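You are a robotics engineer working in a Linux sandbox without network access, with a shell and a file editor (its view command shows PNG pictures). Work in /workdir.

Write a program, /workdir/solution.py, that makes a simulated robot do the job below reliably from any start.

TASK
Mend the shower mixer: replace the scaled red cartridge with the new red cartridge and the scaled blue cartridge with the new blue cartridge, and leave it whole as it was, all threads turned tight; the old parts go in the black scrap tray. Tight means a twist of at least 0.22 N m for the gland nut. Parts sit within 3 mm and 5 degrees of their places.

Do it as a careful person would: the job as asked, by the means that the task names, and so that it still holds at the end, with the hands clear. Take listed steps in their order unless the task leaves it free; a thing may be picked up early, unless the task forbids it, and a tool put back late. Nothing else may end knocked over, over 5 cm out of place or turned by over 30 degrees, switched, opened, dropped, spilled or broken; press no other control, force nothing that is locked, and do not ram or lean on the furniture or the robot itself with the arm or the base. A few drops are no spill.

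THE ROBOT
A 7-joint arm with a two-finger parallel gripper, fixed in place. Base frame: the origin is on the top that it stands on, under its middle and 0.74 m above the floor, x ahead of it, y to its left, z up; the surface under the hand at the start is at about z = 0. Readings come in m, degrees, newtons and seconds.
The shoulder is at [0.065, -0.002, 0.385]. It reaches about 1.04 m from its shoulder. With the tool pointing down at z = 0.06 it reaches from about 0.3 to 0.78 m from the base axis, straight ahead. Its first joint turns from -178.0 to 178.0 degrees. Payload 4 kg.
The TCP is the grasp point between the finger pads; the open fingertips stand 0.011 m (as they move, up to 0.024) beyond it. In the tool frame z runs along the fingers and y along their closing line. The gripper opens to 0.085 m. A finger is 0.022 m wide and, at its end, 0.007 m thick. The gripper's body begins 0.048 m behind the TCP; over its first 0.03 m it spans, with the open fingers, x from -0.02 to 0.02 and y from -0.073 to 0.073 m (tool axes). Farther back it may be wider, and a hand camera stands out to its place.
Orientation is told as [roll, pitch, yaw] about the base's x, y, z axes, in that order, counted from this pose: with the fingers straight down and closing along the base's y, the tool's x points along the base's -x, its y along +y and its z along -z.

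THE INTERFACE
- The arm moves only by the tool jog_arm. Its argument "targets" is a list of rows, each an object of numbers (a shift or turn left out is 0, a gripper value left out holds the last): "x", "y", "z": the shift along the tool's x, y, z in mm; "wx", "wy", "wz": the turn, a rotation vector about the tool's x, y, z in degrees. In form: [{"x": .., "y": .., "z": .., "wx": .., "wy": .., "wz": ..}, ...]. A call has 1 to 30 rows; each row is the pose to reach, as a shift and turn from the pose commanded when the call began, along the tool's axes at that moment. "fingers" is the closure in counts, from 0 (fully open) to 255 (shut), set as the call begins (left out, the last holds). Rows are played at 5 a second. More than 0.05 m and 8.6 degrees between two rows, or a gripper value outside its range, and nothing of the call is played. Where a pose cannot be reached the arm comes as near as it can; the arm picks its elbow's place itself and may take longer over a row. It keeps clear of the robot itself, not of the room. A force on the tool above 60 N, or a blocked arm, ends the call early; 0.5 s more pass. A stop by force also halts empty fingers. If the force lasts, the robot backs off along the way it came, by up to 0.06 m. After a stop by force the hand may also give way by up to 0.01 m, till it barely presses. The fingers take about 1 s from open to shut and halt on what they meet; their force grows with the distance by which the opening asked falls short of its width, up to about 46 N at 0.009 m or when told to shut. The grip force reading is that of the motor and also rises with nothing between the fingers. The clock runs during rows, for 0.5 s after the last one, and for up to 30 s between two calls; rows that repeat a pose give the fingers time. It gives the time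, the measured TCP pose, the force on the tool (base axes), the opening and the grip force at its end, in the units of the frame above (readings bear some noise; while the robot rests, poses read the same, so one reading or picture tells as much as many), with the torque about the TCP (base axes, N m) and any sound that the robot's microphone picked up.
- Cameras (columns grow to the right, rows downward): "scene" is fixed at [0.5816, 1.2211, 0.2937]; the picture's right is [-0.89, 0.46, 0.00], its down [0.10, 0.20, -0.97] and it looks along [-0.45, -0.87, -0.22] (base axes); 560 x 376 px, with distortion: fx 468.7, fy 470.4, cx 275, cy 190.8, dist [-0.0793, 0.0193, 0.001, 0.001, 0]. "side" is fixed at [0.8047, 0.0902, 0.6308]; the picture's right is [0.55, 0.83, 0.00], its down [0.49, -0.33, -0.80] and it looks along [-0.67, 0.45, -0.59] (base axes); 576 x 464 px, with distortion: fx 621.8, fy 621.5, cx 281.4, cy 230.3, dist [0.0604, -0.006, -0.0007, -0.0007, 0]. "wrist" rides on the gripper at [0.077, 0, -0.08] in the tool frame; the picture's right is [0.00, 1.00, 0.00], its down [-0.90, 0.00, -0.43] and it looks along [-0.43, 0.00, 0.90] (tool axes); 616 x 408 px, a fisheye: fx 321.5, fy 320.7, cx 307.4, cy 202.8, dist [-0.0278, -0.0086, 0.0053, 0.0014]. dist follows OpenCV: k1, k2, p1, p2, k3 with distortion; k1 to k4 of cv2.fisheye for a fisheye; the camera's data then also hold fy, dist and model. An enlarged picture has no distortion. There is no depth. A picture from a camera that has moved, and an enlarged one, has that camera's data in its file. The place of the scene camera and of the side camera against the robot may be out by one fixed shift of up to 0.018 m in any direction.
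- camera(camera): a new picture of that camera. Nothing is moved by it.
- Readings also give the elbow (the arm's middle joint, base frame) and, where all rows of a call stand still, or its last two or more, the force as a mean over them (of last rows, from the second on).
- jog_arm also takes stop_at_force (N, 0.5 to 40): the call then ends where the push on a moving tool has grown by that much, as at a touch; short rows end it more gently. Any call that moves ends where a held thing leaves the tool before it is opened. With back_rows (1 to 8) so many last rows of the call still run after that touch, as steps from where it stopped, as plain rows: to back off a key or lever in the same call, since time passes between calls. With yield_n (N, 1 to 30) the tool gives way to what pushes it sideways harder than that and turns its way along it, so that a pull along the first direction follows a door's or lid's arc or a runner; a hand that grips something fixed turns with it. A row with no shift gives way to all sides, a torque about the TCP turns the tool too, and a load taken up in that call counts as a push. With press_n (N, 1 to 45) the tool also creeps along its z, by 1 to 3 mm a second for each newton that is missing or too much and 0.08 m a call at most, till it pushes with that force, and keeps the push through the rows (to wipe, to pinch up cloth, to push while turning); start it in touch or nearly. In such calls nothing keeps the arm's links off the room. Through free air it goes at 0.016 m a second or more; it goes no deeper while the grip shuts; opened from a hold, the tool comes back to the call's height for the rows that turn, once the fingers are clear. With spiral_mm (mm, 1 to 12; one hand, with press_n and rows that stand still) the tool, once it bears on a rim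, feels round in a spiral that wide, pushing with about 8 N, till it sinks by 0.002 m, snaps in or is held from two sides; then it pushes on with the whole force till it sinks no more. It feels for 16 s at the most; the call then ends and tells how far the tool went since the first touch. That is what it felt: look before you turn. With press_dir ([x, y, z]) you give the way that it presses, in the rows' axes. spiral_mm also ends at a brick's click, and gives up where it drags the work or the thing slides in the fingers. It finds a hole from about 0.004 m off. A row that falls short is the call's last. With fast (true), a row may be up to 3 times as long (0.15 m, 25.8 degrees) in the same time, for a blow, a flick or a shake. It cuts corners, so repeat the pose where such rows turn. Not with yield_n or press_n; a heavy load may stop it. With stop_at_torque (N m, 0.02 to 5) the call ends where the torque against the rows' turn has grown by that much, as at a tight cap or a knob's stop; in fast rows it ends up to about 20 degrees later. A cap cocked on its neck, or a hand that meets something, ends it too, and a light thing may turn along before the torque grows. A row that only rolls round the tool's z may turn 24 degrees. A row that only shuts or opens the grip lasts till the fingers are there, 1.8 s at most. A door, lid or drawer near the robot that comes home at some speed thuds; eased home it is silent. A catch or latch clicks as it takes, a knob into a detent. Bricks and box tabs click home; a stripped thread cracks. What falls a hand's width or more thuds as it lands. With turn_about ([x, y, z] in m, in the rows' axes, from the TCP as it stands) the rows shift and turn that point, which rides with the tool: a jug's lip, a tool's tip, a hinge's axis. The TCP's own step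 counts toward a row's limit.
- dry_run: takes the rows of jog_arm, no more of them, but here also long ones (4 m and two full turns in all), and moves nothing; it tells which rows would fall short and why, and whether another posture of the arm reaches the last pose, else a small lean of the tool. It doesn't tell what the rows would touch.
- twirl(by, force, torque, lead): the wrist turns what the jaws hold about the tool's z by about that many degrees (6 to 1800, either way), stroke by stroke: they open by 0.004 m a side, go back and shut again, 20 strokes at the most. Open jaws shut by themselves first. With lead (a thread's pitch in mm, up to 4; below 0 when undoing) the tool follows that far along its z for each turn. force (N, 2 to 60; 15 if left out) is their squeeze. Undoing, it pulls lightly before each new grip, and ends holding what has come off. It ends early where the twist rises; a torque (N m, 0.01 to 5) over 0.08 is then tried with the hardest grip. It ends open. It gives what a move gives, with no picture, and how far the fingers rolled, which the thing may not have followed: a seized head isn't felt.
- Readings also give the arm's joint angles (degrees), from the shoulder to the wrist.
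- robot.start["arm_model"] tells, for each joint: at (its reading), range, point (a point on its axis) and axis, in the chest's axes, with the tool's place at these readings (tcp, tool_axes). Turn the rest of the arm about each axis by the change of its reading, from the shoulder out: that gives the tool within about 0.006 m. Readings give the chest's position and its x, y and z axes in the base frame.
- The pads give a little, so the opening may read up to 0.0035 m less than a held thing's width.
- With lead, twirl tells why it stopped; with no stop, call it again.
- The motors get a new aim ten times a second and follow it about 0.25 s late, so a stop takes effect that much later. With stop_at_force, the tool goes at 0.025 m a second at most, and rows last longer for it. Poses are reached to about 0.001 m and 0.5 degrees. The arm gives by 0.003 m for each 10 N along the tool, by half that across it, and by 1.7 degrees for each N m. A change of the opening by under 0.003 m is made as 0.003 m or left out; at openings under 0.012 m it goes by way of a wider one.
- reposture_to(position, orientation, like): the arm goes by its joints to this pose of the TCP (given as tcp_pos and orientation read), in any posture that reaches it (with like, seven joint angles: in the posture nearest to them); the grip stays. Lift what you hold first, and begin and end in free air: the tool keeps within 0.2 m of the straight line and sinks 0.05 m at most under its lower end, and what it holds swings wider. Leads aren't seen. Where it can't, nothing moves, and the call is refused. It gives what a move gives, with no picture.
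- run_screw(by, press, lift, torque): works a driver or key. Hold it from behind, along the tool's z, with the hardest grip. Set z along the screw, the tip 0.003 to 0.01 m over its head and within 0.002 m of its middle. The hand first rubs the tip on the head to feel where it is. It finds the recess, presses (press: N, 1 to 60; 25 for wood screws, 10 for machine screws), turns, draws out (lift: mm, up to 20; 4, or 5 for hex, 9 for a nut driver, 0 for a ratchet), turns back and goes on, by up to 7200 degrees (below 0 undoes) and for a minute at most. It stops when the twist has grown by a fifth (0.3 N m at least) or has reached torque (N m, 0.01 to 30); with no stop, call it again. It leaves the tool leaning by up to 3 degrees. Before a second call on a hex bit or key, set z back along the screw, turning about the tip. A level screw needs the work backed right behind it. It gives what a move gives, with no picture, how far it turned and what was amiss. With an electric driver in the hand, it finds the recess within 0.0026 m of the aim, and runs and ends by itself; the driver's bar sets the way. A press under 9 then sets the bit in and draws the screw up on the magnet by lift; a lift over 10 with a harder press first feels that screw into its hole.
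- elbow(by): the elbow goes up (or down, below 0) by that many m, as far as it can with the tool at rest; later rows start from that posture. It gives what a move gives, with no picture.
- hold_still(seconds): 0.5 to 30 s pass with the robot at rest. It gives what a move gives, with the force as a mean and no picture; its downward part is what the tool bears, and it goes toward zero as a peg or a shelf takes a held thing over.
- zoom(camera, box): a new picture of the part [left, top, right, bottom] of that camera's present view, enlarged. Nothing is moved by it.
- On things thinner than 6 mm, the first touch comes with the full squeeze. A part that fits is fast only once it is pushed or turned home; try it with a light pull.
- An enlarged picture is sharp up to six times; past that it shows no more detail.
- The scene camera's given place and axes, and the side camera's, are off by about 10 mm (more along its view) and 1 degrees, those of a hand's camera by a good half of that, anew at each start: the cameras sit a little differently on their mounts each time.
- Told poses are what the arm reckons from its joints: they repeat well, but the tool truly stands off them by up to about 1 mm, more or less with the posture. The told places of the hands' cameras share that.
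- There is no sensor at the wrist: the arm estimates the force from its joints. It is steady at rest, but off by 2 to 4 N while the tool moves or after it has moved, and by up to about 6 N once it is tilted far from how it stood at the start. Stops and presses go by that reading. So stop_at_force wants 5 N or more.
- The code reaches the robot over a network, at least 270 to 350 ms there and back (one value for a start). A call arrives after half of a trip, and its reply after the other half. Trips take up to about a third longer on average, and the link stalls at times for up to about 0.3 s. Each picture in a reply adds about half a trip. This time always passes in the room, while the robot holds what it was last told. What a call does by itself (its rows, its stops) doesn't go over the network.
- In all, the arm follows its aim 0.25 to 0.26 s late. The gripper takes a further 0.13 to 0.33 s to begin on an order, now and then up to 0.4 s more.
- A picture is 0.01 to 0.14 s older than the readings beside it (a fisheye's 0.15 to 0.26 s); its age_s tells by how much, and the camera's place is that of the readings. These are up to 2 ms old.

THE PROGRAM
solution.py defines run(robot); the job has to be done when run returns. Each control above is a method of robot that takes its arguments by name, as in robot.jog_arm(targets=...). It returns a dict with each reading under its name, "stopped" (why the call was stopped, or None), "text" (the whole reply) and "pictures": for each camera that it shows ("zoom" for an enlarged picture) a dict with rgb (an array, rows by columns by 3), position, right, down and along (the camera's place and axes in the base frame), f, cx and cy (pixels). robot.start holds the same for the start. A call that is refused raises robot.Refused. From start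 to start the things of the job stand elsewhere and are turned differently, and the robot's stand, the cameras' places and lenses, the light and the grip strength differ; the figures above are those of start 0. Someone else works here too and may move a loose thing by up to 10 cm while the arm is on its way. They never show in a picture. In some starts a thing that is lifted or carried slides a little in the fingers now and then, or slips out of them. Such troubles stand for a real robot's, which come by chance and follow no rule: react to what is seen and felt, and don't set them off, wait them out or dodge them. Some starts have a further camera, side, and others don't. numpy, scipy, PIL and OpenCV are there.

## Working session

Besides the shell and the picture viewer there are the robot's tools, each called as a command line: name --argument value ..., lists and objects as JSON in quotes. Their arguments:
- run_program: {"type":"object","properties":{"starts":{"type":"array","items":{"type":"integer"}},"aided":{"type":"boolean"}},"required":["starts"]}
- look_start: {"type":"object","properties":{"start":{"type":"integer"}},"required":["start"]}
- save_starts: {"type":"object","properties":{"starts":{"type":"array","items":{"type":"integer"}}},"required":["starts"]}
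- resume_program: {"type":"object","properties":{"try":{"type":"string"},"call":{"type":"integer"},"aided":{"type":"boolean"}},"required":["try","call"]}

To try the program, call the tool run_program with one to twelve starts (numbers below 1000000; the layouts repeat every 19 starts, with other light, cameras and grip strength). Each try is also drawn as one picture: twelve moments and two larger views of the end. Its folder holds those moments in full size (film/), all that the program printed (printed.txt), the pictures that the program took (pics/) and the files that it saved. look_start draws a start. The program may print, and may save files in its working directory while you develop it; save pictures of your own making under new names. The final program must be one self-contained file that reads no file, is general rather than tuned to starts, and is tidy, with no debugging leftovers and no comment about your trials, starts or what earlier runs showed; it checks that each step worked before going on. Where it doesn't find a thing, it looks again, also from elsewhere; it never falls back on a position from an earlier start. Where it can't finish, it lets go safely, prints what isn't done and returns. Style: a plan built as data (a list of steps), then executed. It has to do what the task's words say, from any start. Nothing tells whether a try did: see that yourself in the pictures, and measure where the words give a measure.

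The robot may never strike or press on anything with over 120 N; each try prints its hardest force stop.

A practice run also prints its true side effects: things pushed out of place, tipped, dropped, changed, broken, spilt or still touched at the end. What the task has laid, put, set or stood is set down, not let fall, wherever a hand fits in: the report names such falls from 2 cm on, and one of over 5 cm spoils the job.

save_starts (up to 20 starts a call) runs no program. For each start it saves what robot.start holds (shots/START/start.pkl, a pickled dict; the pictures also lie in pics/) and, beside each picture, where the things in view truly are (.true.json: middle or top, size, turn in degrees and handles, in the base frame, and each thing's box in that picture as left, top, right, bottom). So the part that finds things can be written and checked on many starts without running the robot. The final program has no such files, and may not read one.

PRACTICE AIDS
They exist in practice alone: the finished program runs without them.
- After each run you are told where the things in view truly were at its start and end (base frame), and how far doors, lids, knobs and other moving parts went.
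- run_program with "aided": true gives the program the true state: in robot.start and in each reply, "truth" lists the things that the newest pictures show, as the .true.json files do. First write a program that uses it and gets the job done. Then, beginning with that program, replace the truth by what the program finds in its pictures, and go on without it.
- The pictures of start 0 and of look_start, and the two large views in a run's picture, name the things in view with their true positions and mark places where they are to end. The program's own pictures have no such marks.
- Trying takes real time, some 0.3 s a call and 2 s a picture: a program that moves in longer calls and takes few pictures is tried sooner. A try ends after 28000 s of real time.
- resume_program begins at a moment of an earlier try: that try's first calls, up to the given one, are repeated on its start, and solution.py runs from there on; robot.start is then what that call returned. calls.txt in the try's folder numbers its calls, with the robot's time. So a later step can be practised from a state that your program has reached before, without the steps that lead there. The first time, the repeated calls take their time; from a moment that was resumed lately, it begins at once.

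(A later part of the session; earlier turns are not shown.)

```bash
cd /workdir && cat src/g_job.py
```

```text
# ---------------------------------------------------------------- the job

ROLL_LIMIT, TIGHT, NEARLY_DOWN = 150, 0.38, 1020
SURVEY = [(0.57, bearing, 22) for bearing in (80, 54, 27, 0)]
FARTHER = ([(0.72, bearing, 35) for bearing in (85, 62, 38, 14, -10)]
           + [(0.42, bearing, 0) for bearing in (80, 50, 20, -10)])


def vantage(reach, bearing, lean):
    return hand_pose(around(reach, bearing, 0.36), bearing, lean)


def facing(point, roll, height):
    """A pose of the hand that points at a place on the table from a height, as upright as the arm's reach allows."""
    bearing = np.clip(azimuth(point), -40, 88)
    poses = (standing(*around(reach, bearing, 0), bearing) @ turn(y=-lean) @ hand_pose((0, 0, height), roll)
             for reach in np.arange(max(radius(point), 0.37), 0.3, -0.02) for lean in (0, 12, 24))
    return next(pose for pose in poses if reachable(pose) and reachable(raised(pose, 0.02)))


def towards(pose, height):
    """The pose, raised to nearly that height as far as the arm reaches."""
    while pose[2, 3] < height - 0.05 and reachable(raised(pose, 0.03)):
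        pose = raised(pose, 0.03)
    return pose


class Job:
    """The steps of the plan; each one looks before it acts and raises Trouble unless it has worked."""

    def __init__(self, robot):
        self.robot, self.arm, self.scene = robot, Arm(robot), Scene()
        self.held = self.grip = None
        self.overview, self.idle_twists = [], []

    # ------------------------------------------------------------ looking

    def look(self):
        if self.held:
            self.held.pose = self.arm.pose @ self.grip
        picture = self.robot.camera(camera="wrist")["pictures"]["wrist"]
        return View(picture, self.arm.pose, self.arm.gap, self.scene.mount)

    def look_closer(self, view, *things):
        """The view and, where they fill only a small part of it, an enlarged one of some things."""
        pixels = view.project(np.vstack([apply(thing.pose, thing.shape.corners) for thing in things]))
        size = np.array(view.clear.shape[::-1])
        low, high = np.clip(pixels.min(axis=0) - 20, 0, size), np.clip(pixels.max(axis=0) + 20, 0, size)
        if not 40 < (high - low).min() <= (high - low).max() < 0.75 * size.min():
            return [view]
        picture = self.robot.zoom(camera="wrist", box=[int(edge) for edge in (*low, *high)])["pictures"]["zoom"]
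        return [view, View(picture, view.hand, view.gap, self.scene.mount)]

    def look_around(self, point, height):
        """Three views from above a point, each from another side."""
        if self.scene.tall[cell_of(facing(point, 0, height)[:2, 3] + polygon(24, 0.12))].any():
            height = LEAFLET_TOP + 0.05
        views = []
        for roll in (-110, 0, 110) if self.arm.joints[6] < 0 else (110, 0, -110):
            self.travel(facing(point, roll, height))
            views.append(self.look())
        return views

    def examine(self, part, point):
        """The best fit of a part in close views round a point; where that lies aside, round its own place."""
        for _ in range(2):
            views = self.look_around(point, 0.25 if isinstance(part, Plate) else 0.2)
            for thing in self.scene.known(*(other for other in self.scene.parts if other.fitted)):
                fit = self.scene.refine(thing, thing.pose, views)
                if fit.sure:
                    self.scene.put(thing, fit.pose)
            fit = self.scene.pin_down(part, views)
            if not fit or np.linalg.norm((fit.pose[:3, 3] - point)[:2]) < 0.13:
                return fit
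            point = fit.pose[:3, 3]
        return None

    def sightings(self, thing):
        """Fits of a thing, or None, from ever more places: where it was last, then from high up over the table."""
        vantages, small, tried = [vantage(*place) for place in SURVEY + FARTHER], isinstance(thing, Part), []
        if thing.last_seen is not None:
            vantages.sort(key=lambda pose: np.linalg.norm((pose[:3, 3] - thing.last_seen)[:2]))
            if small:
                yield self.examine(thing, thing.last_seen)
        for pose in vantages:
            self.travel(pose)
            fit = self.scene.discover(thing, [self.look()])
            if fit and small:
                fresh = all(distance(fit.pose, other) > 0.03 for other in tried)
                tried.append(fit.pose)
                yield self.examine(thing, fit.pose[:3, 3]) if fresh else None
            else:
                yield fit

    def hunt(self, thing):
        """Takes the first clear sighting of a thing, else the best one."""
        self.scene.forget(thing)
        best = None
        for fit in itertools.islice(self.sightings(thing), thing.patience):
            thing.patience -= 1
            if fit:
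                clear = fit.sure and (fit.weight > 0.75 or not isinstance(thing, Part))
                again = thing.last_seen is not None and np.linalg.norm(fit.pose[:3, 3] - thing.last_seen) < 0.003
                if clear or again or best is None or fit.weight > best.weight:
                    best = fit
                if clear or again:
                    break
        if best is None:
            raise Trouble(f"the {thing.name} is nowhere in sight")
        self.scene.put(thing, best.pose)
        thing.fitted = isinstance(thing, Part) and self.scene.on_stem(thing, thing.entry)

    def locate(self, thing, view):
        """Takes a thing's pose from a view, else hunts for it; tells whether it is where the view was aimed."""
        scene = self.scene
        if thing.fitted and not self.locate(scene.mixer, view):
            return False
        fit = scene.settle(thing, [view]) if thing.fitted else scene.track(thing, view)
        if not (fit.sure or isinstance(thing, Part)):
            fit = max(filter(None, [fit, scene.discover(thing, [view])]), key=lambda fit: fit.weight)
        if fit.sure or fit.good and (thing.fitted or not isinstance(thing, Part)):
            scene.put(thing, fit.pose)
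            return True
        before = thing.pose
        self.hunt(thing)
        return distance(before, thing.pose) < 0.003

    def check_grip(self, views):
        """Takes from the views how the held part sits in the fingers now."""
        fit = self.scene.in_hand(self.held, views)
        if fit.good:
            self.held.pose, self.grip = fit.pose, inverse(views[0].hand) @ fit.pose

    # ------------------------------------------------------------ moving

    def aloft(self, hand):
        """The hand's pose, raised so that neither it nor its load can touch the things on the table."""
        low = lowest(hand, hand_cloud(0.04))
        if self.held:
            low = min(low, lowest(hand @ self.grip, self.held.shape.corners))
        return raised(hand, max(0, self.scene.ceiling(self.held) - low))

    def travel(self, goal):
        """Up, across and down to a pose, over the leaflet if it is in the way; an empty hand opens meanwhile."""
        start = self.aloft(self.arm.aim)
        start, end = towards(start, goal[2, 3]), towards(goal, start[2, 3])
        depths = [self.scene.brush(pose) for pose in [start] + glide(polar(start), polar(end))]
        if max(depths) > max(depths[0], depths[-1]) + 0.01:
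            start, end = (towards(pose, LEAFLET_TOP + 0.11) for pose in (start, end))
        self.arm.move(start, end, goal, **({} if self.held else {"fingers": counts(FULL_OPENING)}))
        self.arm.raise_elbow()

    def lift(self):
        """Straight up until the hand is clear of the work; tells whether something holds it back."""
        return self.arm.feel(self.aloft(self.arm.aim), self.held.pull if self.held else 15)

    def approach(self, choose, observe, offset=np.eye(4)):
        """Hovers over the hand's pose that is chosen, until a look from there leaves the choice as it is."""
        seen_from = None
        for _ in range(7):
            hand, grip = choose()
            hover = self.aloft(hand)
            lookouts = (at_height(hover @ aside, hover[2, 3]) for aside in (offset, inverse(offset)))
            lookout = next(filter(reachable, lookouts), hover)
            if (seen_from is not None and distance(seen_from, lookout) < 0.015
                    and angle(seen_from[:3, 0], hand[:3, 0]) < 40):
                if np.abs(untwist(inverse(self.arm.aim) @ hover) * [1, 1, 1, 0.001, 0.001, 0.001]).max() > 0.002:
                    self.travel(hover)
                return hand, grip
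            self.travel(lookout)
            seen_from = lookout if observe(self.look(), hand @ grip) else None
        raise Trouble("the scene keeps changing")

    def close_on(self, part):
        self.arm.grip(0)
        if not part.width - 0.004 < self.arm.gap < part.width + 0.008:
            raise Trouble(f"the fingers missed the {part.name}")

    def check_held(self):
        if self.arm.gap < self.held.width - 0.004:
            raise Trouble(f"the {self.held.name} slipped")

    def let_go(self):
        self.held = None
        self.arm.grip(self.arm.gap + 0.016)
        self.arm.move(self.aloft(self.arm.aim))
        self.arm.grip(FULL_OPENING)

    def grasp(self, part, targets, roll=None):
        """Closes the fingers on a part in a way that suits one of the targets, else a stopover."""
        seated = part.fitted

        def choose():
            if part.fitted != seated:
                raise Trouble(f"the {part.name} is not where it was")
            planner, start = Planner(self.scene, part), self.arm.aim
            choice = planner.take(targets(), start, roll) or planner.take(planner.stopovers(), start, roll)
            if not choice:
                self.scene.forget(part)
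                raise Trouble(f"there is no way to take the {part.name}")
            return choice

        hand, grip = self.approach(choose, lambda view, _: self.locate(part, view))
        self.scene.balked.append(hand)
        self.arm.feel(hand, gentle=0.004, fingers=counts(part.opening))
        if self.arm.pose[2, 3] > hand[2, 3] + 0.0025:
            raise Trouble(f"something is in the way of the {part.name}")
        x, _, z = (inverse(self.arm.pose) @ hand)[:3, 3]
        self.close_on(part)
        self.scene.balked.clear()
        self.grip = shift(x, 0, z) @ grip

    def make_room(self, part):
        """Moves the nearest loose neighbour away where the fingers have no room round a part."""
        def is_free(thing):
            return Planner(self.scene, thing).take(None, self.arm.aim) is not None

        def gap(other):
            return np.linalg.norm(apply(other.pose, between(other.shape.corners)) - middle, axis=1).min()

        if not (part.fitted or is_free(part)):
            middle = part.middle(part.pose)
            loose = [other for other in self.scene.known(part, self.scene.mixer, self.scene.tray)
                     if not (other.fitted or other.scrapped) and gap(other) < 0.09 and is_free(other)]
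            if loose:
                self.remove(min(loose, key=gap))

    def pick_up(self, part, targets):
        self.make_room(part)
        self.grasp(part, targets, -ROLL_LIMIT if isinstance(part, Nut) and part.fitted else None)
        start, seated = self.arm.aim, part.fitted
        if seated and isinstance(part, Nut):
            self.work_loose(part)
        if isinstance(part, Handle):
            part.snapped = False
        self.held, part.fitted, part.scrapped = part, False, False
        if self.lift():
            self.check_held()
            self.arm.feel(at_height(self.arm.aim, start[2, 3]))
            self.held, part.fitted = None, seated
            raise Trouble(f"the {part.name} did not come along")

    def bring(self, part, targets):
        """Gets a part into the hand in a grip that suits one of the targets."""
        for _ in range(4):
            if self.held is not part:
                self.pick_up(part, targets)
            if Planner(self.scene, part, lenient=True).place(self.grip, targets(), self.arm.aim)[1] is not None:
                return
            self.set_aside()
        raise Trouble(f"no grip on the {part.name} suits its place")

    def carry(self, targets, observe, offset=np.eye(4), swings=(0,)):
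        """Hovers with the held part over one of the targets; gives the hand's pose and the part's for it.

        Where it can't get there level, it may arrive swung by one of the swings, to settle as it is let go."""
        def choose():
            places = targets()
            for swing, lenient in itertools.product(swings, (False, True)):
                grip = turn(y=swing) @ self.grip
                hand = Planner(self.scene, self.held, lenient).place(grip, places, self.arm.aim)[1]
                if hand is not None:
                    return hand, grip
            raise Trouble(f"the {self.held.name} can't be put down in this grip")

        hand, grip = self.approach(choose, observe, offset)
        return hand, hand @ grip

    def set_down(self, targets, into=None):
        """Stands the held part on the table or into the tray, and sees that it is there."""
        part = self.held

        def observe(view, pose):
            self.check_grip([view])
            return self.locate(into, view) if into else self.scene.is_bare(view, part, pose)

        hand, pose = self.carry(targets, observe, swings=(0, -6, 6, -12, 12, -20, 20))
        foot = min(lowest(hand, hand_cloud(part.width)), lowest(hand @ self.grip, part.shape.corners))
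        touch = raised(hand, lowest(pose, part.shape.corners) - foot)
        self.arm.feel(raised(touch, -0.01), gentle=0.016)
        self.check_held()
        if self.arm.pose[2, 3] > touch[2, 3] + 0.011:
            self.scene.bare[cell_of(pose[:3, 3])] = False
            raise Trouble(f"something is under the {part.name}")
        part.pose = pose
        self.let_go()
        view = self.look()
        if into:
            self.locate(into, view)
        self.locate(part, view)

    def set_aside(self):
        self.set_down(lambda: Planner(self.scene, self.held).stopovers())

    def insert(self, part):
        """Lowers the held part onto its seat, as far as it goes by itself."""
        def observe(view, _):
            if not self.locate(self.scene.mixer, view):
                return False
            self.check_grip(self.look_closer(view, part))
            return True

        offset = shift(y=0.07) if isinstance(part, Plate) else shift(x=-0.03)
        hand, _ = self.carry(lambda: self.scene.seats(part), observe, offset)
        if self.arm.feel(raised(hand, part.entry + 0.004)):
            raise Trouble(f"the {part.name} was stopped above its seat")
        self.arm.reconcile()
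        line, self.arm.heard = hand, ""
        for tries_left in (2, 1, 0):
            self.arm.feel(at_height(line, hand[2, 3] - 0.007), step=0.003, gentle=0.016 + part.stop)
            self.check_held()
            height = self.arm.pose[2, 3] - hand[2, 3]
            if height < -0.0045:
                raise Trouble(f"the {part.name} has missed its seat")
            if height < part.stop + 0.0025:
                return hand
            if tries_left:
                self.arm.play([self.arm.aim] * 2, press_n=8, spiral_mm=2, press_dir=list(-self.arm.aim[2, :3]))
                line = self.arm.aim
        raise Trouble(f"the {part.name} does not go on")

    def press_home(self, handle, hand):
        """Pushes a handle down in small steps until it snaps onto its stem."""
        while "snap" not in self.arm.heard and self.arm.push < 45 and self.arm.aim[2, 3] > hand[2, 3] - 0.022:
            self.arm.play([raised(self.arm.aim, -0.0025)])
        handle.snapped = "snap" in self.arm.heard or abs(self.arm.pose[2, 3] - hand[2, 3]) < 0.0015
        self.arm.play([at_height(self.arm.aim, self.arm.pose[2, 3])])
        if not handle.snapped:
            raise Trouble(f"the {handle.name} did not snap on")

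    def stroke(self, nut, degrees, torque):
        """Turns the gripped nut clockwise by up to so much, with a new grip where the wrist has run out.

        Tells whether the twist has stopped it."""
        sense = np.sign(degrees)
        room = ROLL_LIMIT + sense * polar(self.arm.aim)[3]
        if room < 20:
            back = 60 * ((2 * ROLL_LIMIT + 10 - room) // 60)
            self.arm.grip(nut.opening)
            if self.arm.roll(-sense * back, step=22):
                raise Trouble(self.arm.reply["stopped"])
            self.close_on(nut)
            room += back
        self.idle_twists.append(self.arm.twist)
        before = polar(self.arm.aim)[3]
        step = 3 if sense > 0 and nut.wound > NEARLY_DOWN - 1 else 15
        stopped = self.arm.roll(sense * min(abs(degrees), room), PITCH, step, stop_at_torque=torque)
        nut.wound += before - polar(self.arm.aim)[3]
        nut.pose = self.arm.aim @ self.grip
        if not stopped:
            self.idle_twists.append(self.arm.twist)
        return stopped

    def work_loose(self, nut):
        """Unscrews the gripped nut until a light pull lifts it; a thread that has only just caught is run in first."""
        for _ in range(14):
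            if nut.wound > 1:
                if self.stroke(nut, -nut.wound, 0.7) and nut.wound < 400:
                    nut.wound = 0
                continue
            start = self.arm.aim
            if not self.arm.feel(raised(start, 0.006), step=0.002):
                return
            self.arm.play([start])
            self.stroke(nut, 70, TIGHT)
            nut.wound = 240
        raise Trouble(f"the {nut.name} does not come off")

    def pull_tight(self):
        """Turns on in small steps; tells whether the twist then shows the nut to be tight."""
        idle, twists = np.median(self.idle_twists), []
        for _ in range(10):
            self.arm.roll(1.5)
            twists.append(self.arm.twist - idle)
            if len(twists) > 1 and min(twists[-2:]) >= TIGHT:
                return True
        return np.mean(twists[-5:]) >= 0.8 * TIGHT

    def recover(self):
        """Takes stock after a mishap and gets the hand clear of the work."""
        self.arm.read(self.robot.hold_still(seconds=0.5))
        part = self.held
        if part and self.arm.gap < part.width - 0.004:
            part.pose, self.held = self.arm.pose @ self.grip, None
            self.scene.forget(part)
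        if not self.held and self.arm.gap > 0.005 and self.arm.reply["grasp_force"] > 10:
            self.arm.grip(self.arm.gap + 0.016)
        self.lift()

    # ------------------------------------------------------------ the steps

    def survey(self, mixer):
        """Finds the mixer, learns from it how the camera sits, and maps the table."""
        self.arm.move(at_height(self.arm.aim, 0.38))
        self.overview = []
        for place in SURVEY if azimuth(self.arm.aim[:3, 3]) > 40 else SURVEY[::-1]:
            self.travel(vantage(*place))
            self.overview.append(self.look())
        fit = self.scene.discover(mixer, self.overview, together=False)
        if fit:
            self.scene.put(mixer, fit.pose)
        else:
            self.hunt(mixer)
        self.overview += self.look_around(mixer.place, 0.17)
        self.scene.calibrate(self.overview)
        if self.scene.calibrate(self.overview) > 1.5:
            raise Trouble("the views of the mixer do not agree")
        self.scene.learn_table(self.overview)

    def find(self, thing):
        fit = self.scene.discover(thing, self.overview)
        if fit:
            self.scene.put(thing, fit.pose)
        if not (fit and fit.sure):
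            self.hunt(thing)

    def map_table(self, _):
        for view in self.overview:
            self.scene.map_ground(view)
        if not self.scene.bare.any():
            raise Trouble("no bare table is in sight")
        self.scene.measure_ground()

    def remove(self, part):
        """Takes a part off the mixer and stands it on the table."""
        def targets():
            return self.scene.spots(part)

        self.bring(part, targets)
        self.set_down(targets)

    def scrap(self, part):
        def targets():
            return self.scene.tray_spots(part)

        if self.held is part or not self.scene.in_tray(part):
            self.bring(part, targets)
            self.set_down(targets, self.scene.tray)
        part.scrapped = self.scene.in_tray(part)
        if not part.scrapped:
            raise Trouble(f"the {part.name} is not in the tray")

    def fit(self, part):
        play = part.stop if isinstance(part, Nut) else 0
        if not self.scene.is_home(part, play):
            self.bring(part, lambda: self.scene.seats(part))
            hand = self.insert(part)
            if isinstance(part, Handle):
                self.press_home(part, hand)
            if isinstance(part, Nut):
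                part.wound = 0
            part.pose, part.fitted = raised(hand, play) @ self.grip, True
            self.let_go()
        self.locate(part, self.look())
        if not self.scene.is_home(part, play):
            raise Trouble(f"the {part.name} is not in its place")

    def tighten(self, nut):
        """Screws a nut down, slowly at the end, until it is tight; takes it off for a new start if it won't be."""
        if not self.scene.is_home(nut, nut.stop):
            self.fit(nut)
        self.grasp(nut, lambda: None, ROLL_LIMIT)
        self.idle_twists, tight = [self.arm.twist], False
        for _ in range(14):
            left = NEARLY_DOWN - nut.wound
            tight = self.stroke(nut, left if left > 1 else 90, TIGHT) and self.pull_tight()
            if tight:
                break
        self.let_go()
        self.locate(nut, self.look())
        if not (tight and self.scene.is_home(nut)):
            self.remove(nut)
            raise Trouble(f"the {nut.name} did not come tight on its seat")

    def inspect(self, thing):
        """Sees that the outer parts are on the mixer, or that the old ones are in the tray."""
        self.travel(facing(thing.place, 0, 0.2))
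        view = self.look()
        if thing is self.scene.tray:
            seen = [thing] + [part for part in self.scene.parts if part.name.startswith("scaled")]
        else:
            seen = [part for part in self.scene.parts if isinstance(part, (Handle, Plate))]
        for other in seen:
            self.locate(other, view)
            if other.name.startswith("scaled"):
                self.scrap(other)
            elif other is not thing and not self.scene.is_home(other):
                raise Trouble(f"the {other.name} is not in its place")

    def attempt(self, action, name):
        """Does a step, with a few new tries after a mishap; tells whether it is done."""
        thing = self.scene.named(name)
        for count in range(8):
            try:
                if self.held and (self.held is not thing or count % 3 == 2):
                    self.set_aside()
                if thing.pose is None and thing.last_seen is not None:
                    self.hunt(thing)
                getattr(self, action)(thing)
                return True
            except (Trouble, self.robot.Refused) as trouble:
                print(f"{action} {name}: {trouble}")
            with contextlib.suppress(Trouble, self.robot.Refused):
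                self.recover()
        return False

    def withdraw(self):
        """Puts down what is in the hand, if need be just where it is, and takes the hand up and away."""
        for last_try in (False, False, True):
            with contextlib.suppress(Trouble, self.robot.Refused):
                self.recover()
                if self.held and last_try:
                    self.arm.feel(at_height(self.arm.aim, 0.02))
                    self.let_go()
                if self.held:
                    self.set_aside()
                self.travel(vantage(0.5, np.clip(azimuth(self.arm.aim[:3, 3]), 0, 80), 0))
                return


PLAN = [
    ("survey", "mixer"),
    ("find", "scrap tray"),
    ("map_table", "mixer"),
    ("find", "new red cartridge"),
    ("find", "new blue cartridge"),
    ("remove", "red handle"),
    ("remove", "blue handle"),
    ("remove", "cover plate"),
    ("remove", "red gland nut"),
    ("scrap", "scaled red cartridge"),
    ("fit", "new red cartridge"),
    ("fit", "red gland nut"),
    ("tighten", "red gland nut"),
    ("remove", "blue gland nut"),
    ("scrap", "scaled blue cartridge"),
    ("fit", "new blue cartridge"),
    ("fit", "blue gland nut"),
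    ("tighten", "blue gland nut"),
    ("fit", "cover plate"),
    ("fit", "red handle"),
    ("fit", "blue handle"),
    ("inspect", "scrap tray"),
    ("inspect", "mixer"),
]


def run(robot):
    job = Job(robot)
    left = list(PLAN)
    while left and job.attempt(*left[0]):
        left.pop(0)
    job.withdraw()
    print("Not done: " + "; ".join(" ".join(step) for step in left) if left else "The mixer is mended.")
```

```bash
cd /workdir && cat src/a_geom.py src/b_arm.py src/f_grips.py
```

```text
import contextlib
import copy
import itertools
import math

import cv2
import numpy as np
from scipy import ndimage
from scipy.optimize import least_squares
from scipy.spatial.transform import Rotation

# ---------------------------------------------------------------- geometry

UP = np.array([0.0, 0.0, 1.0])


def unit(v):
    v = np.asarray(v, float)
    return v / np.maximum(np.linalg.norm(v, axis=-1, keepdims=True), 1e-12)


def shift(x=0.0, y=0.0, z=0.0):
    pose = np.eye(4)
    pose[:3, 3] = x, y, z
    return pose


def turn(x=0.0, y=0.0, z=0.0):
    """The pose that turns by a rotation vector in degrees."""
    pose = np.eye(4)
    pose[:3, :3] = cv2.Rodrigues(np.radians([float(x), float(y), float(z)]))[0]
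    return pose


def inverse(pose):
    out = np.eye(4)
    out[:3, :3] = pose[:3, :3].T
    out[:3, 3] = -pose[:3, :3].T @ pose[:3, 3]
    return out


def apply(pose, points):
    return np.asarray(points, float) @ pose[:3, :3].T + pose[:3, 3]


def rotvec(pose):
    return Rotation.from_matrix(pose[:3, :3]).as_rotvec(degrees=True)


def twist(six):
    """The pose for a shift in m and a turn in degrees."""
    return shift(*six[:3]) @ turn(*six[3:])


def untwist(pose):
    return np.r_[pose[:3, 3], rotvec(pose)]


def heading(v):
    return math.degrees(math.atan2(v[1], v[0]))


def direction(degrees):
    return np.array([np.cos(np.radians(degrees)), np.sin(np.radians(degrees)), 0.0])


def wrap(degrees, period=360.0):
    return (degrees + period / 2) % period - period / 2


def angle(a, b):
    return math.degrees(math.acos(max(-1, min(1, a @ b / math.sqrt((a @ a) * (b @ b))))))


def distance(a, b):
    return float(np.linalg.norm(a[:3, 3] - b[:3, 3]))


def raised(pose, by):
    return shift(z=by) @ pose


def at_height(pose, z):
    return raised(pose, z - pose[2, 3])


def lowest(pose, points):
    return float(apply(pose, points)[:, 2].min())


def between(corners):
    """A convex body's corners and points on the lines that join them."""
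    return np.vstack([(s * corners[:, None] + (1 - s) * corners[None]).reshape(-1, 3) for s in (0, 0.25, 0.5)])


def standing(x, y, z=0.0, yaw=0.0):
    return shift(x, y, z) @ turn(z=yaw)


def hand_pose(point, yaw, lean=0.0):
    """Fingers down at a point with the camera towards yaw; they lean towards the camera's side."""
    return shift(*point) @ turn(z=yaw) @ turn(x=180) @ turn(y=lean)


# ---------------------------------------------------------------- the arm

SHOULDER = np.array([0.06, 0.0, 0.385])
UPPER_ARM, FOREARM, WRIST_TO_TCP = 0.4208, 0.3143, 0.3095
FULL_OPENING = 0.085


class Trouble(Exception):
    """A step did not work out as planned."""


def azimuth(point):
    return heading(np.asarray(point)[:2] - SHOULDER[:2])


def radius(point):
    return float(np.linalg.norm(np.asarray(point)[:2] - SHOULDER[:2]))


def around(reach, bearing, z):
    """The point at a distance and a bearing from the arm's first axis."""
    return np.r_[(SHOULDER + reach * direction(bearing))[:2], z]


def wrist_of(pose):
    return pose[:3, 3] - WRIST_TO_TCP * pose[:3, 2]


def forearm_of(pose):
    """The way from the elbow to the wrist in the elbow-up posture."""
    reach = wrist_of(pose) - SHOULDER
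    stretch = np.linalg.norm(reach)
    line = reach / stretch
    cosine = np.clip((FOREARM ** 2 + stretch ** 2 - UPPER_ARM ** 2) / (2 * FOREARM * stretch), -1, 1)
    return cosine * line - np.sqrt(1 - cosine ** 2) * unit(UP - line * line[2])


def posture(pose):
    """For the elbow-up posture: the stretch in m, the wrist's bend and the last joint's angle.

    A hand that points straight down needs no bend to keep its wrist from flipping."""
    stretch, forearm = np.linalg.norm(wrist_of(pose) - SHOULDER), forearm_of(pose)
    bend = angle(forearm, pose[:3, 2])
    if angle(pose[:3, 2], -UP) < 3:
        return stretch, max(bend, 20), polar(pose)[3]
    return stretch, bend, heading(forearm @ pose[:3, :3])


def reachable(pose):
    stretch, bend, roll = posture(pose)
    if not (0.265 < stretch < 0.729 and 14 < bend < 110 and abs(roll) < 155):
        return False
    reach, bearing, _, plain_roll = polar(pose)[:4]
    return reach > 0.24 and -45 < bearing < 93 and abs(wrap(roll - plain_roll)) < 75


def polar(pose):
    """The wrist's distance and bearing, the TCP's height, and the hand's roll and tilt against that bearing."""
    wrist = wrist_of(pose)
    local = turn(z=-azimuth(wrist)) @ pose
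    tilt = unit([local[1, 2], -local[0, 2]]) * angle(local[:3, 2], -UP)
    return np.r_[radius(wrist), azimuth(wrist), pose[2, 3], heading((turn(*-tilt) @ local)[:3, 0]), tilt]


def from_polar(values):
    reach, bearing, z, roll = values[:4]
    pose = turn(z=bearing) @ turn(*values[4:]) @ turn(z=roll) @ turn(x=180)
    pose[:3, 3] = around(reach, bearing, 0) + WRIST_TO_TCP * pose[:3, 2]
    return at_height(pose, z)


def glide(start, end):
    """Poses between two sets of polar values that ease in and out."""
    fine = [from_polar(start + s * (end - start)) for s in np.linspace(0, 1, 9)]
    rows = 8 * max(max(distance(a, b) / 0.045, np.linalg.norm(rotvec(inverse(a) @ b)) / 16)
                   for a, b in zip(fine, fine[1:]))
    weights = np.ones(1) if rows < 0.5 else np.r_[0.5, np.ones(int(rows)), 0.5]
    return [from_polar(start + s * (end - start)) for s in np.cumsum(weights) / weights.sum()]


def finger_reach(opening):
    """How far the fingertips stand beyond the TCP."""
    link, shut = 0.0574, -0.101
    sine = shut + opening / 2 / link
    return 0.024 + link * (np.sqrt(1 - sine ** 2) - np.sqrt(1 - shut ** 2))


def counts(opening):
    return int(np.clip(round(255 * (1 - opening / FULL_OPENING)), 0, 255))


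class Arm:
    """Moves the robot by poses in the base frame; aim is the commanded pose and pose the measured one."""

    def __init__(self, robot):
        self.robot, self.heard = robot, ""
        self.read(robot.start)
        self.aim = self.pose.copy()

    def read(self, reply):
        self.reply = reply
        self.pose = shift(*reply["tcp_pos"])
        self.pose[:3, :3] = (Rotation.from_euler("xyz", reply["orientation"], degrees=True).as_matrix()
                             @ np.diag([-1.0, 1.0, -1.0]))
        self.gap, self.joints = reply["finger_gap"], reply["joint angles"]
        self.push, self.twist = reply["force"][2], reply["torque"][2]
        self.heard += str(reply.get("heard", ""))

    def play(self, poses, **options):
        """Runs through the poses; tells whether the arm was stopped on the way."""
        for first in range(0, len(poses), 30):
            start, chunk = self.aim, poses[first:first + 30]
            steps = [untwist(inverse(start) @ pose) * [1000, 1000, 1000, 1, 1, 1] for pose in chunk]
            rows = [dict(zip(("x", "y", "z", "wx", "wy", "wz"), map(float, step))) for step in steps]
            self.read(self.robot.jog_arm(targets=rows, **options))
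            if "out of reach" in self.reply["text"]:
                self.aim = self.pose.copy()
                raise Trouble("a pose was out of reach")
            if "left the tool" in self.reply["text"]:
                self.aim = self.pose.copy()
                raise Trouble("the load slipped")
            if self.reply["stopped"]:
                self.aim = self.nearest([start] + chunk)
                return True
            self.aim = self.pose.copy() if "press_n" in options else chunk[-1]
        return False

    def nearest(self, poses):
        """The pose on a path that lies closest to where the tool has stopped."""
        scale = np.array([1, 1, 1, 0.002, 0.002, 0.002])
        best = 0.004, self.pose.copy()
        for a, b in zip(poses, poses[1:]):
            line, here = (untwist(inverse(a) @ pose) * scale for pose in (b, self.pose))
            s = np.clip(line @ here / max(line @ line, 1e-12), 0, 1)
            if np.linalg.norm(here - s * line) < best[0]:
                best = np.linalg.norm(here - s * line), a @ twist(s * line / scale)
        return best[1]

    def move(self, *goals, **options):
        """Through free air, by way of each goal, turning the way that the last joint allows."""
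        poses, here = [], polar(self.aim)
        here[3] = self.joints[6] + wrap(here[3] - self.joints[6])
        for goal in goals:
            there = polar(goal)
            roll = here[3] if abs(wrap(there[3] - here[3])) < 12 else posture(goal)[2]
            there[3] = roll + wrap(there[3] - roll)
            if goal is goals[-1] or np.abs(there - here).max() > 0.001:
                poses += poses[-1:] + glide(here, there)
                here = there
        if self.play(poses, fast=True, **options):
            raise Trouble(self.reply["stopped"])
        self.reconcile()

    def reconcile(self):
        """In free air the readings scatter about the commanded pose; a wide miss means that a stop has reset it."""
        miss = untwist(inverse(self.aim) @ self.pose)
        wide = np.linalg.norm(miss[:3]) > 0.0012 or np.linalg.norm(miss[3:]) > 0.5
        self.aim = self.aim @ twist(miss * (1 if wide else 0.4))

    def feel(self, goal, force=7, step=0.005, gentle=0.0, **options):
        """Straight up or down to a pose, the last stretch gently; tells whether a touch stopped it."""
        start, end = self.aim[2, 3], goal[2, 3]
        brake = end - np.sign(end - start) * min(gentle, abs(end - start))
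        heights = np.r_[np.linspace(start, brake, 1 + int(np.ceil(abs(brake - start) / step)))[1:],
                        np.linspace(brake, end, 1 + int(np.ceil(abs(end - brake) / 0.002)))[1:]]
        return self.play([at_height(goal, height) for height in heights], stop_at_force=force, **options)

    def roll(self, degrees, lead=0.0, step=15, **options):
        """Turns clockwise about the fingers' line, and follows a thread with that lead."""
        turns = np.linspace(0, degrees, 1 + int(np.ceil(abs(degrees) / step)))[1:]
        return self.play([self.aim @ turn(z=by) @ shift(z=lead * by / 360) for by in turns], **options)

    def grip(self, opening):
        self.read(self.robot.jog_arm(targets=[{}], fingers=counts(opening)))

    def raise_elbow(self):
        if abs(self.joints[2]) > 40:
            self.read(self.robot.elbow(by=0.2))
            self.reconcile()


# ---------------------------------------------------------------- grips and places

MOST_LEAN, MOST_SLANT, LEAST_BITE, FINGERS_FIRST, REGRIP = 62, 0.52, 0.003, 0.007, 3
HAND_BLOCKS = [((-0.038, 0.038), (-0.042, 0.042), (-0.1, -0.06)), ((-0.065, 0.045), (-0.045, 0.045), (-0.16, -0.088)),
               ((0.04, 0.1), (-0.035, 0.035), (-0.17, -0.072)), ((-0.05, 0.05), (-0.05, 0.05), (-0.33, -0.15))]


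def hand_cloud(opening):
    """Points all over the hand, in the tool frame."""
    bodies = finger_hulls(opening) + [np.array(list(itertools.product(*block))) for block in HAND_BLOCKS]
    return np.unique(np.vstack([between(body) for body in bodies]).round(4), axis=0)


class Planner:
    """Chooses how to take a part and where to put it, so that the arm reaches and the hand has room.

    A lenient one has wider limits, for a part that sits in the fingers a little otherwise than planned."""

    def __init__(self, scene, part, lenient=False):
        self.scene, self.part, self.lenient = scene, part, lenient
        self.floor = np.maximum(scene.heights(part), BOARD_TOP * scene.wooden)
        self.margins = [ndimage.grey_dilation(self.floor, size) for size in (3, 5, 7)]
        self.cloud = hand_cloud(part.opening) + [0, 0, finger_reach(part.width) - finger_reach(part.opening)]

    def sunk(self, points):
        """By how much the deepest of some points lies in what is on the table."""
        return float((self.floor[cell_of(points)] + 0.0005 - points[:, 2]).max())

    def bite(self, grip):
        """How deep the part's flanks lie between the pads, and how much wider than its usual grip it is there."""
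        x, y, z = apply(grip, self.part.shape.samples[:, :3]).T
        tip, half = finger_reach(self.part.width), self.part.width / 2
        inside = (np.abs(x) < 0.012) & (z < tip)
        if ((np.abs(x) < 0.04) & (z < -0.04)).any():
            return 0.0, 0.0
        return tip - z[inside & (np.abs(y) > 0.99 * half)].min(initial=tip), np.abs(y[inside]).max(initial=half) - half

    def holds(self, resting):
        """The poses that look the same as the resting one, and poses of the hand in their frame.

        A part that is not upright is taken from its -x side, which is on top when it lies."""
        part = self.part
        if resting[2, 2] > 0.8:
            return [resting], [hand_pose((x, 0, part.hold), yaw, lean)
                               for x in part.holds_at for yaw in part.facings for lean in range(-30, 31, 10)]
        if part.symmetry or resting[2, 2] < -0.9:
            spins = range(0, 360, part.symmetry or 20)
        else:
            spins = heading(-resting[2, :2]) + np.arange(-60, 61, 10)
        yaws = (0, 180, 30, 210) if isinstance(part, Nut) else (0, 180)
        local = [hand_pose((x, 0, z), yaw, lean) @ shift(z=-0.01)
                 for x in part.holds_at for z in part.waists for yaw in yaws for lean in range(-180, 180, 5)]
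        return ([resting @ turn(z=spin) for spin in spins],
                [hand for hand in local if hand[0, 2] > -0.01 or isinstance(part, Plate)])

    def grasps(self, resting):
        """Poses of the hand on the part where it rests, each with the part's pose in that hand and a price."""
        part = self.part
        foot = lowest(resting, part.shape.corners)
        tips = [(x, 0, finger_reach(part.width)) for x in (-0.012, 0.012)]
        fingers = self.cloud[self.cloud[:, 2] > 0]
        for pose, grasp in itertools.product(*self.holds(resting)):
            hand = pose @ grasp
            if abs(hand[2, 1]) < MOST_SLANT and hand[2, 2] < -np.cos(np.radians(MOST_LEAN)):
                up = (UP - hand[2, 1] * hand[:3, 1]) / (1 - hand[2, 1] ** 2)
                hand = shift(*up * max(0, foot + 0.0022 - lowest(hand, tips))) @ hand
                rise = max(0, self.sunk(apply(hand, fingers)) + 0.0001)
                hand = shift(*up * rise) @ hand
                grip = inverse(hand) @ pose
                depth, excess = self.bite(grip)
                if depth > LEAST_BITE and excess < 0.0035:
                    yield hand, grip, 100 * rise + 200 * max(0.007 - depth, 0) + 1000 * excess

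    def cost(self, hand, pose):
        """What speaks against this pose of the hand with the part at that pose; infinite where it can't be."""
        lean, foot = angle(hand[:3, 2], -UP), lowest(pose, self.part.shape.corners)
        on_mixer = pose[2, 2] > 0.99 and foot > 0.03
        most_lean = self.part.lean if on_mixer else MOST_LEAN + 8 * self.lenient
        if abs(hand[2, 1]) > MOST_SLANT + 0.05 * self.lenient or lean > most_lean:
            return np.inf
        if not reachable(hand) or not reachable(raised(hand, CRUISE - foot)):
            return np.inf
        points = apply(hand, self.cloud)
        early = 0 if on_mixer else np.clip(foot + 0.001 - points[:, 2].min(), 0, FINGERS_FIRST * (1 + self.lenient))
        points[:, 2] += early
        if self.sunk(points) > 0:
            return np.inf
        cells = cell_of(points)
        stretch, bend, roll = posture(hand)
        by_leaflet = np.mean(self.scene.tall[cells] & (points[:, 2] < LEAFLET_TOP))
        cramped = 0 if on_mixer else sum((points[:, 2] < margin[cells]).any() for margin in self.margins)
        off_centre = abs((inverse(pose) @ hand)[0, 3])
        balked = sum(distance(hand, other) < 0.015 and abs(hand[:3, 1] @ other[:3, 1]) > 0.9
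                     and angle(hand[:3, 2], other[:3, 2]) < 15 for other in self.scene.balked)
        return (0.7 * cramped + lean * (0.02 if hand[2, 0] >= 0 else 0.035) + 2 * abs(hand[2, 1]) + 15 * off_centre
                + 0.3 * (roll / 150) ** 2 + 20 * max(stretch - 0.69, 0) + 0.04 * max(28 - bend, 0)
                + (by_leaflet > 0) + 20 * by_leaflet + 200 * (self.scene.brush(hand) + early) + 3 * balked)

    def stopovers(self):
        """Spots for a part that needs a new grip: upright ones, else ones from which it can be tipped further up."""
        part = self.part
        ends = self.scene.spots(part)
        if isinstance(part, Plate):
            hands = [hand_pose((0, 0, part.hold), yaw) for yaw in part.facings]
            hands = [hand for hand in hands if reachable(self.scene.mixer.pose @ part.seat @ hand)]
            ends = [(price, pose) for price, pose in ends if any(reachable(pose @ hand) for hand in hands)]
        found = ends
        for before, rest in zip(part.rests, part.rests[1:]):
            if part.pose[2, 2] < rest[2, 2] + 0.7:
                grips = [(price + self.place(grip, ends)[0], inverse(grip)) for hand, grip, price in self.grasps(rest)
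                         if abs(hand[2, 1]) < 0.01 and angle(grip[2, :3], -before[2, :3]) < MOST_LEAN]
                ends = self.onward(self.scene.spots(part, rest), grips)
                found = found + ends
        return sorted(found, key=lambda pair: pair[0])

    def onward(self, spots, grips):
        """Some spots from which one of the priced grips can take the part, with the cost of all that follows."""
        grips = sorted((pair for pair in grips if pair[0] < np.inf), key=lambda pair: pair[0])
        grips, found = grips[::len(grips) // 16 + 1], []
        for price, pose in spots:
            cost = min((later + self.cost(pose @ hand, pose) for later, hand in grips), default=np.inf)
            if cost < np.inf:
                found.append((price + cost + REGRIP, pose))
            if len(found) == 60:
                break
        return sorted(found, key=lambda pair: pair[0])

    @staticmethod
    def detour(start, end):
        return 0.003 * abs(posture(start)[2] - posture(end)[2]) + distance(start, at_height(end, start[2, 3]))

    def place(self, grip, targets, start=None, bound=np.inf):
        """The least cost of bringing the part to one of the targets in this grip, and the hand's pose for it."""
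        best, back = (bound, None), inverse(grip)
        for price, pose in targets:
            if price >= best[0]:
                break
            cost = price + self.cost(pose @ back, pose)
            if cost < best[0] and start is not None:
                cost += self.detour(start, pose @ back)
            if cost < best[0]:
                best = cost, pose @ back
        return best

    def cheapest(self, options, targets):
        """The least total cost, and its grasp, of priced grasps that bring the part to one of the targets."""
        bound, best = np.inf, None
        for cost, hand, grip in sorted(options, key=lambda option: option[0]):
            if cost < bound:
                rest, end = self.place(grip, targets, hand, bound - cost) if targets is not None else (0, hand)
                if end is not None:
                    bound, best = cost + rest, (hand, grip)
        return bound, best

    def take(self, targets, start, roll=None):
        """The best grasp that brings the part to one of the targets, if need be close to a roll; or None."""
        options = []
        for hand, grip, price in self.grasps(self.part.pose):
            wish = self.detour(start, hand) if roll is None else 0.01 * abs(posture(hand)[2] - roll)
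            options.append((self.cost(hand, hand @ grip) + price + wish, hand, grip))
        return self.cheapest(options, targets)[1]
```

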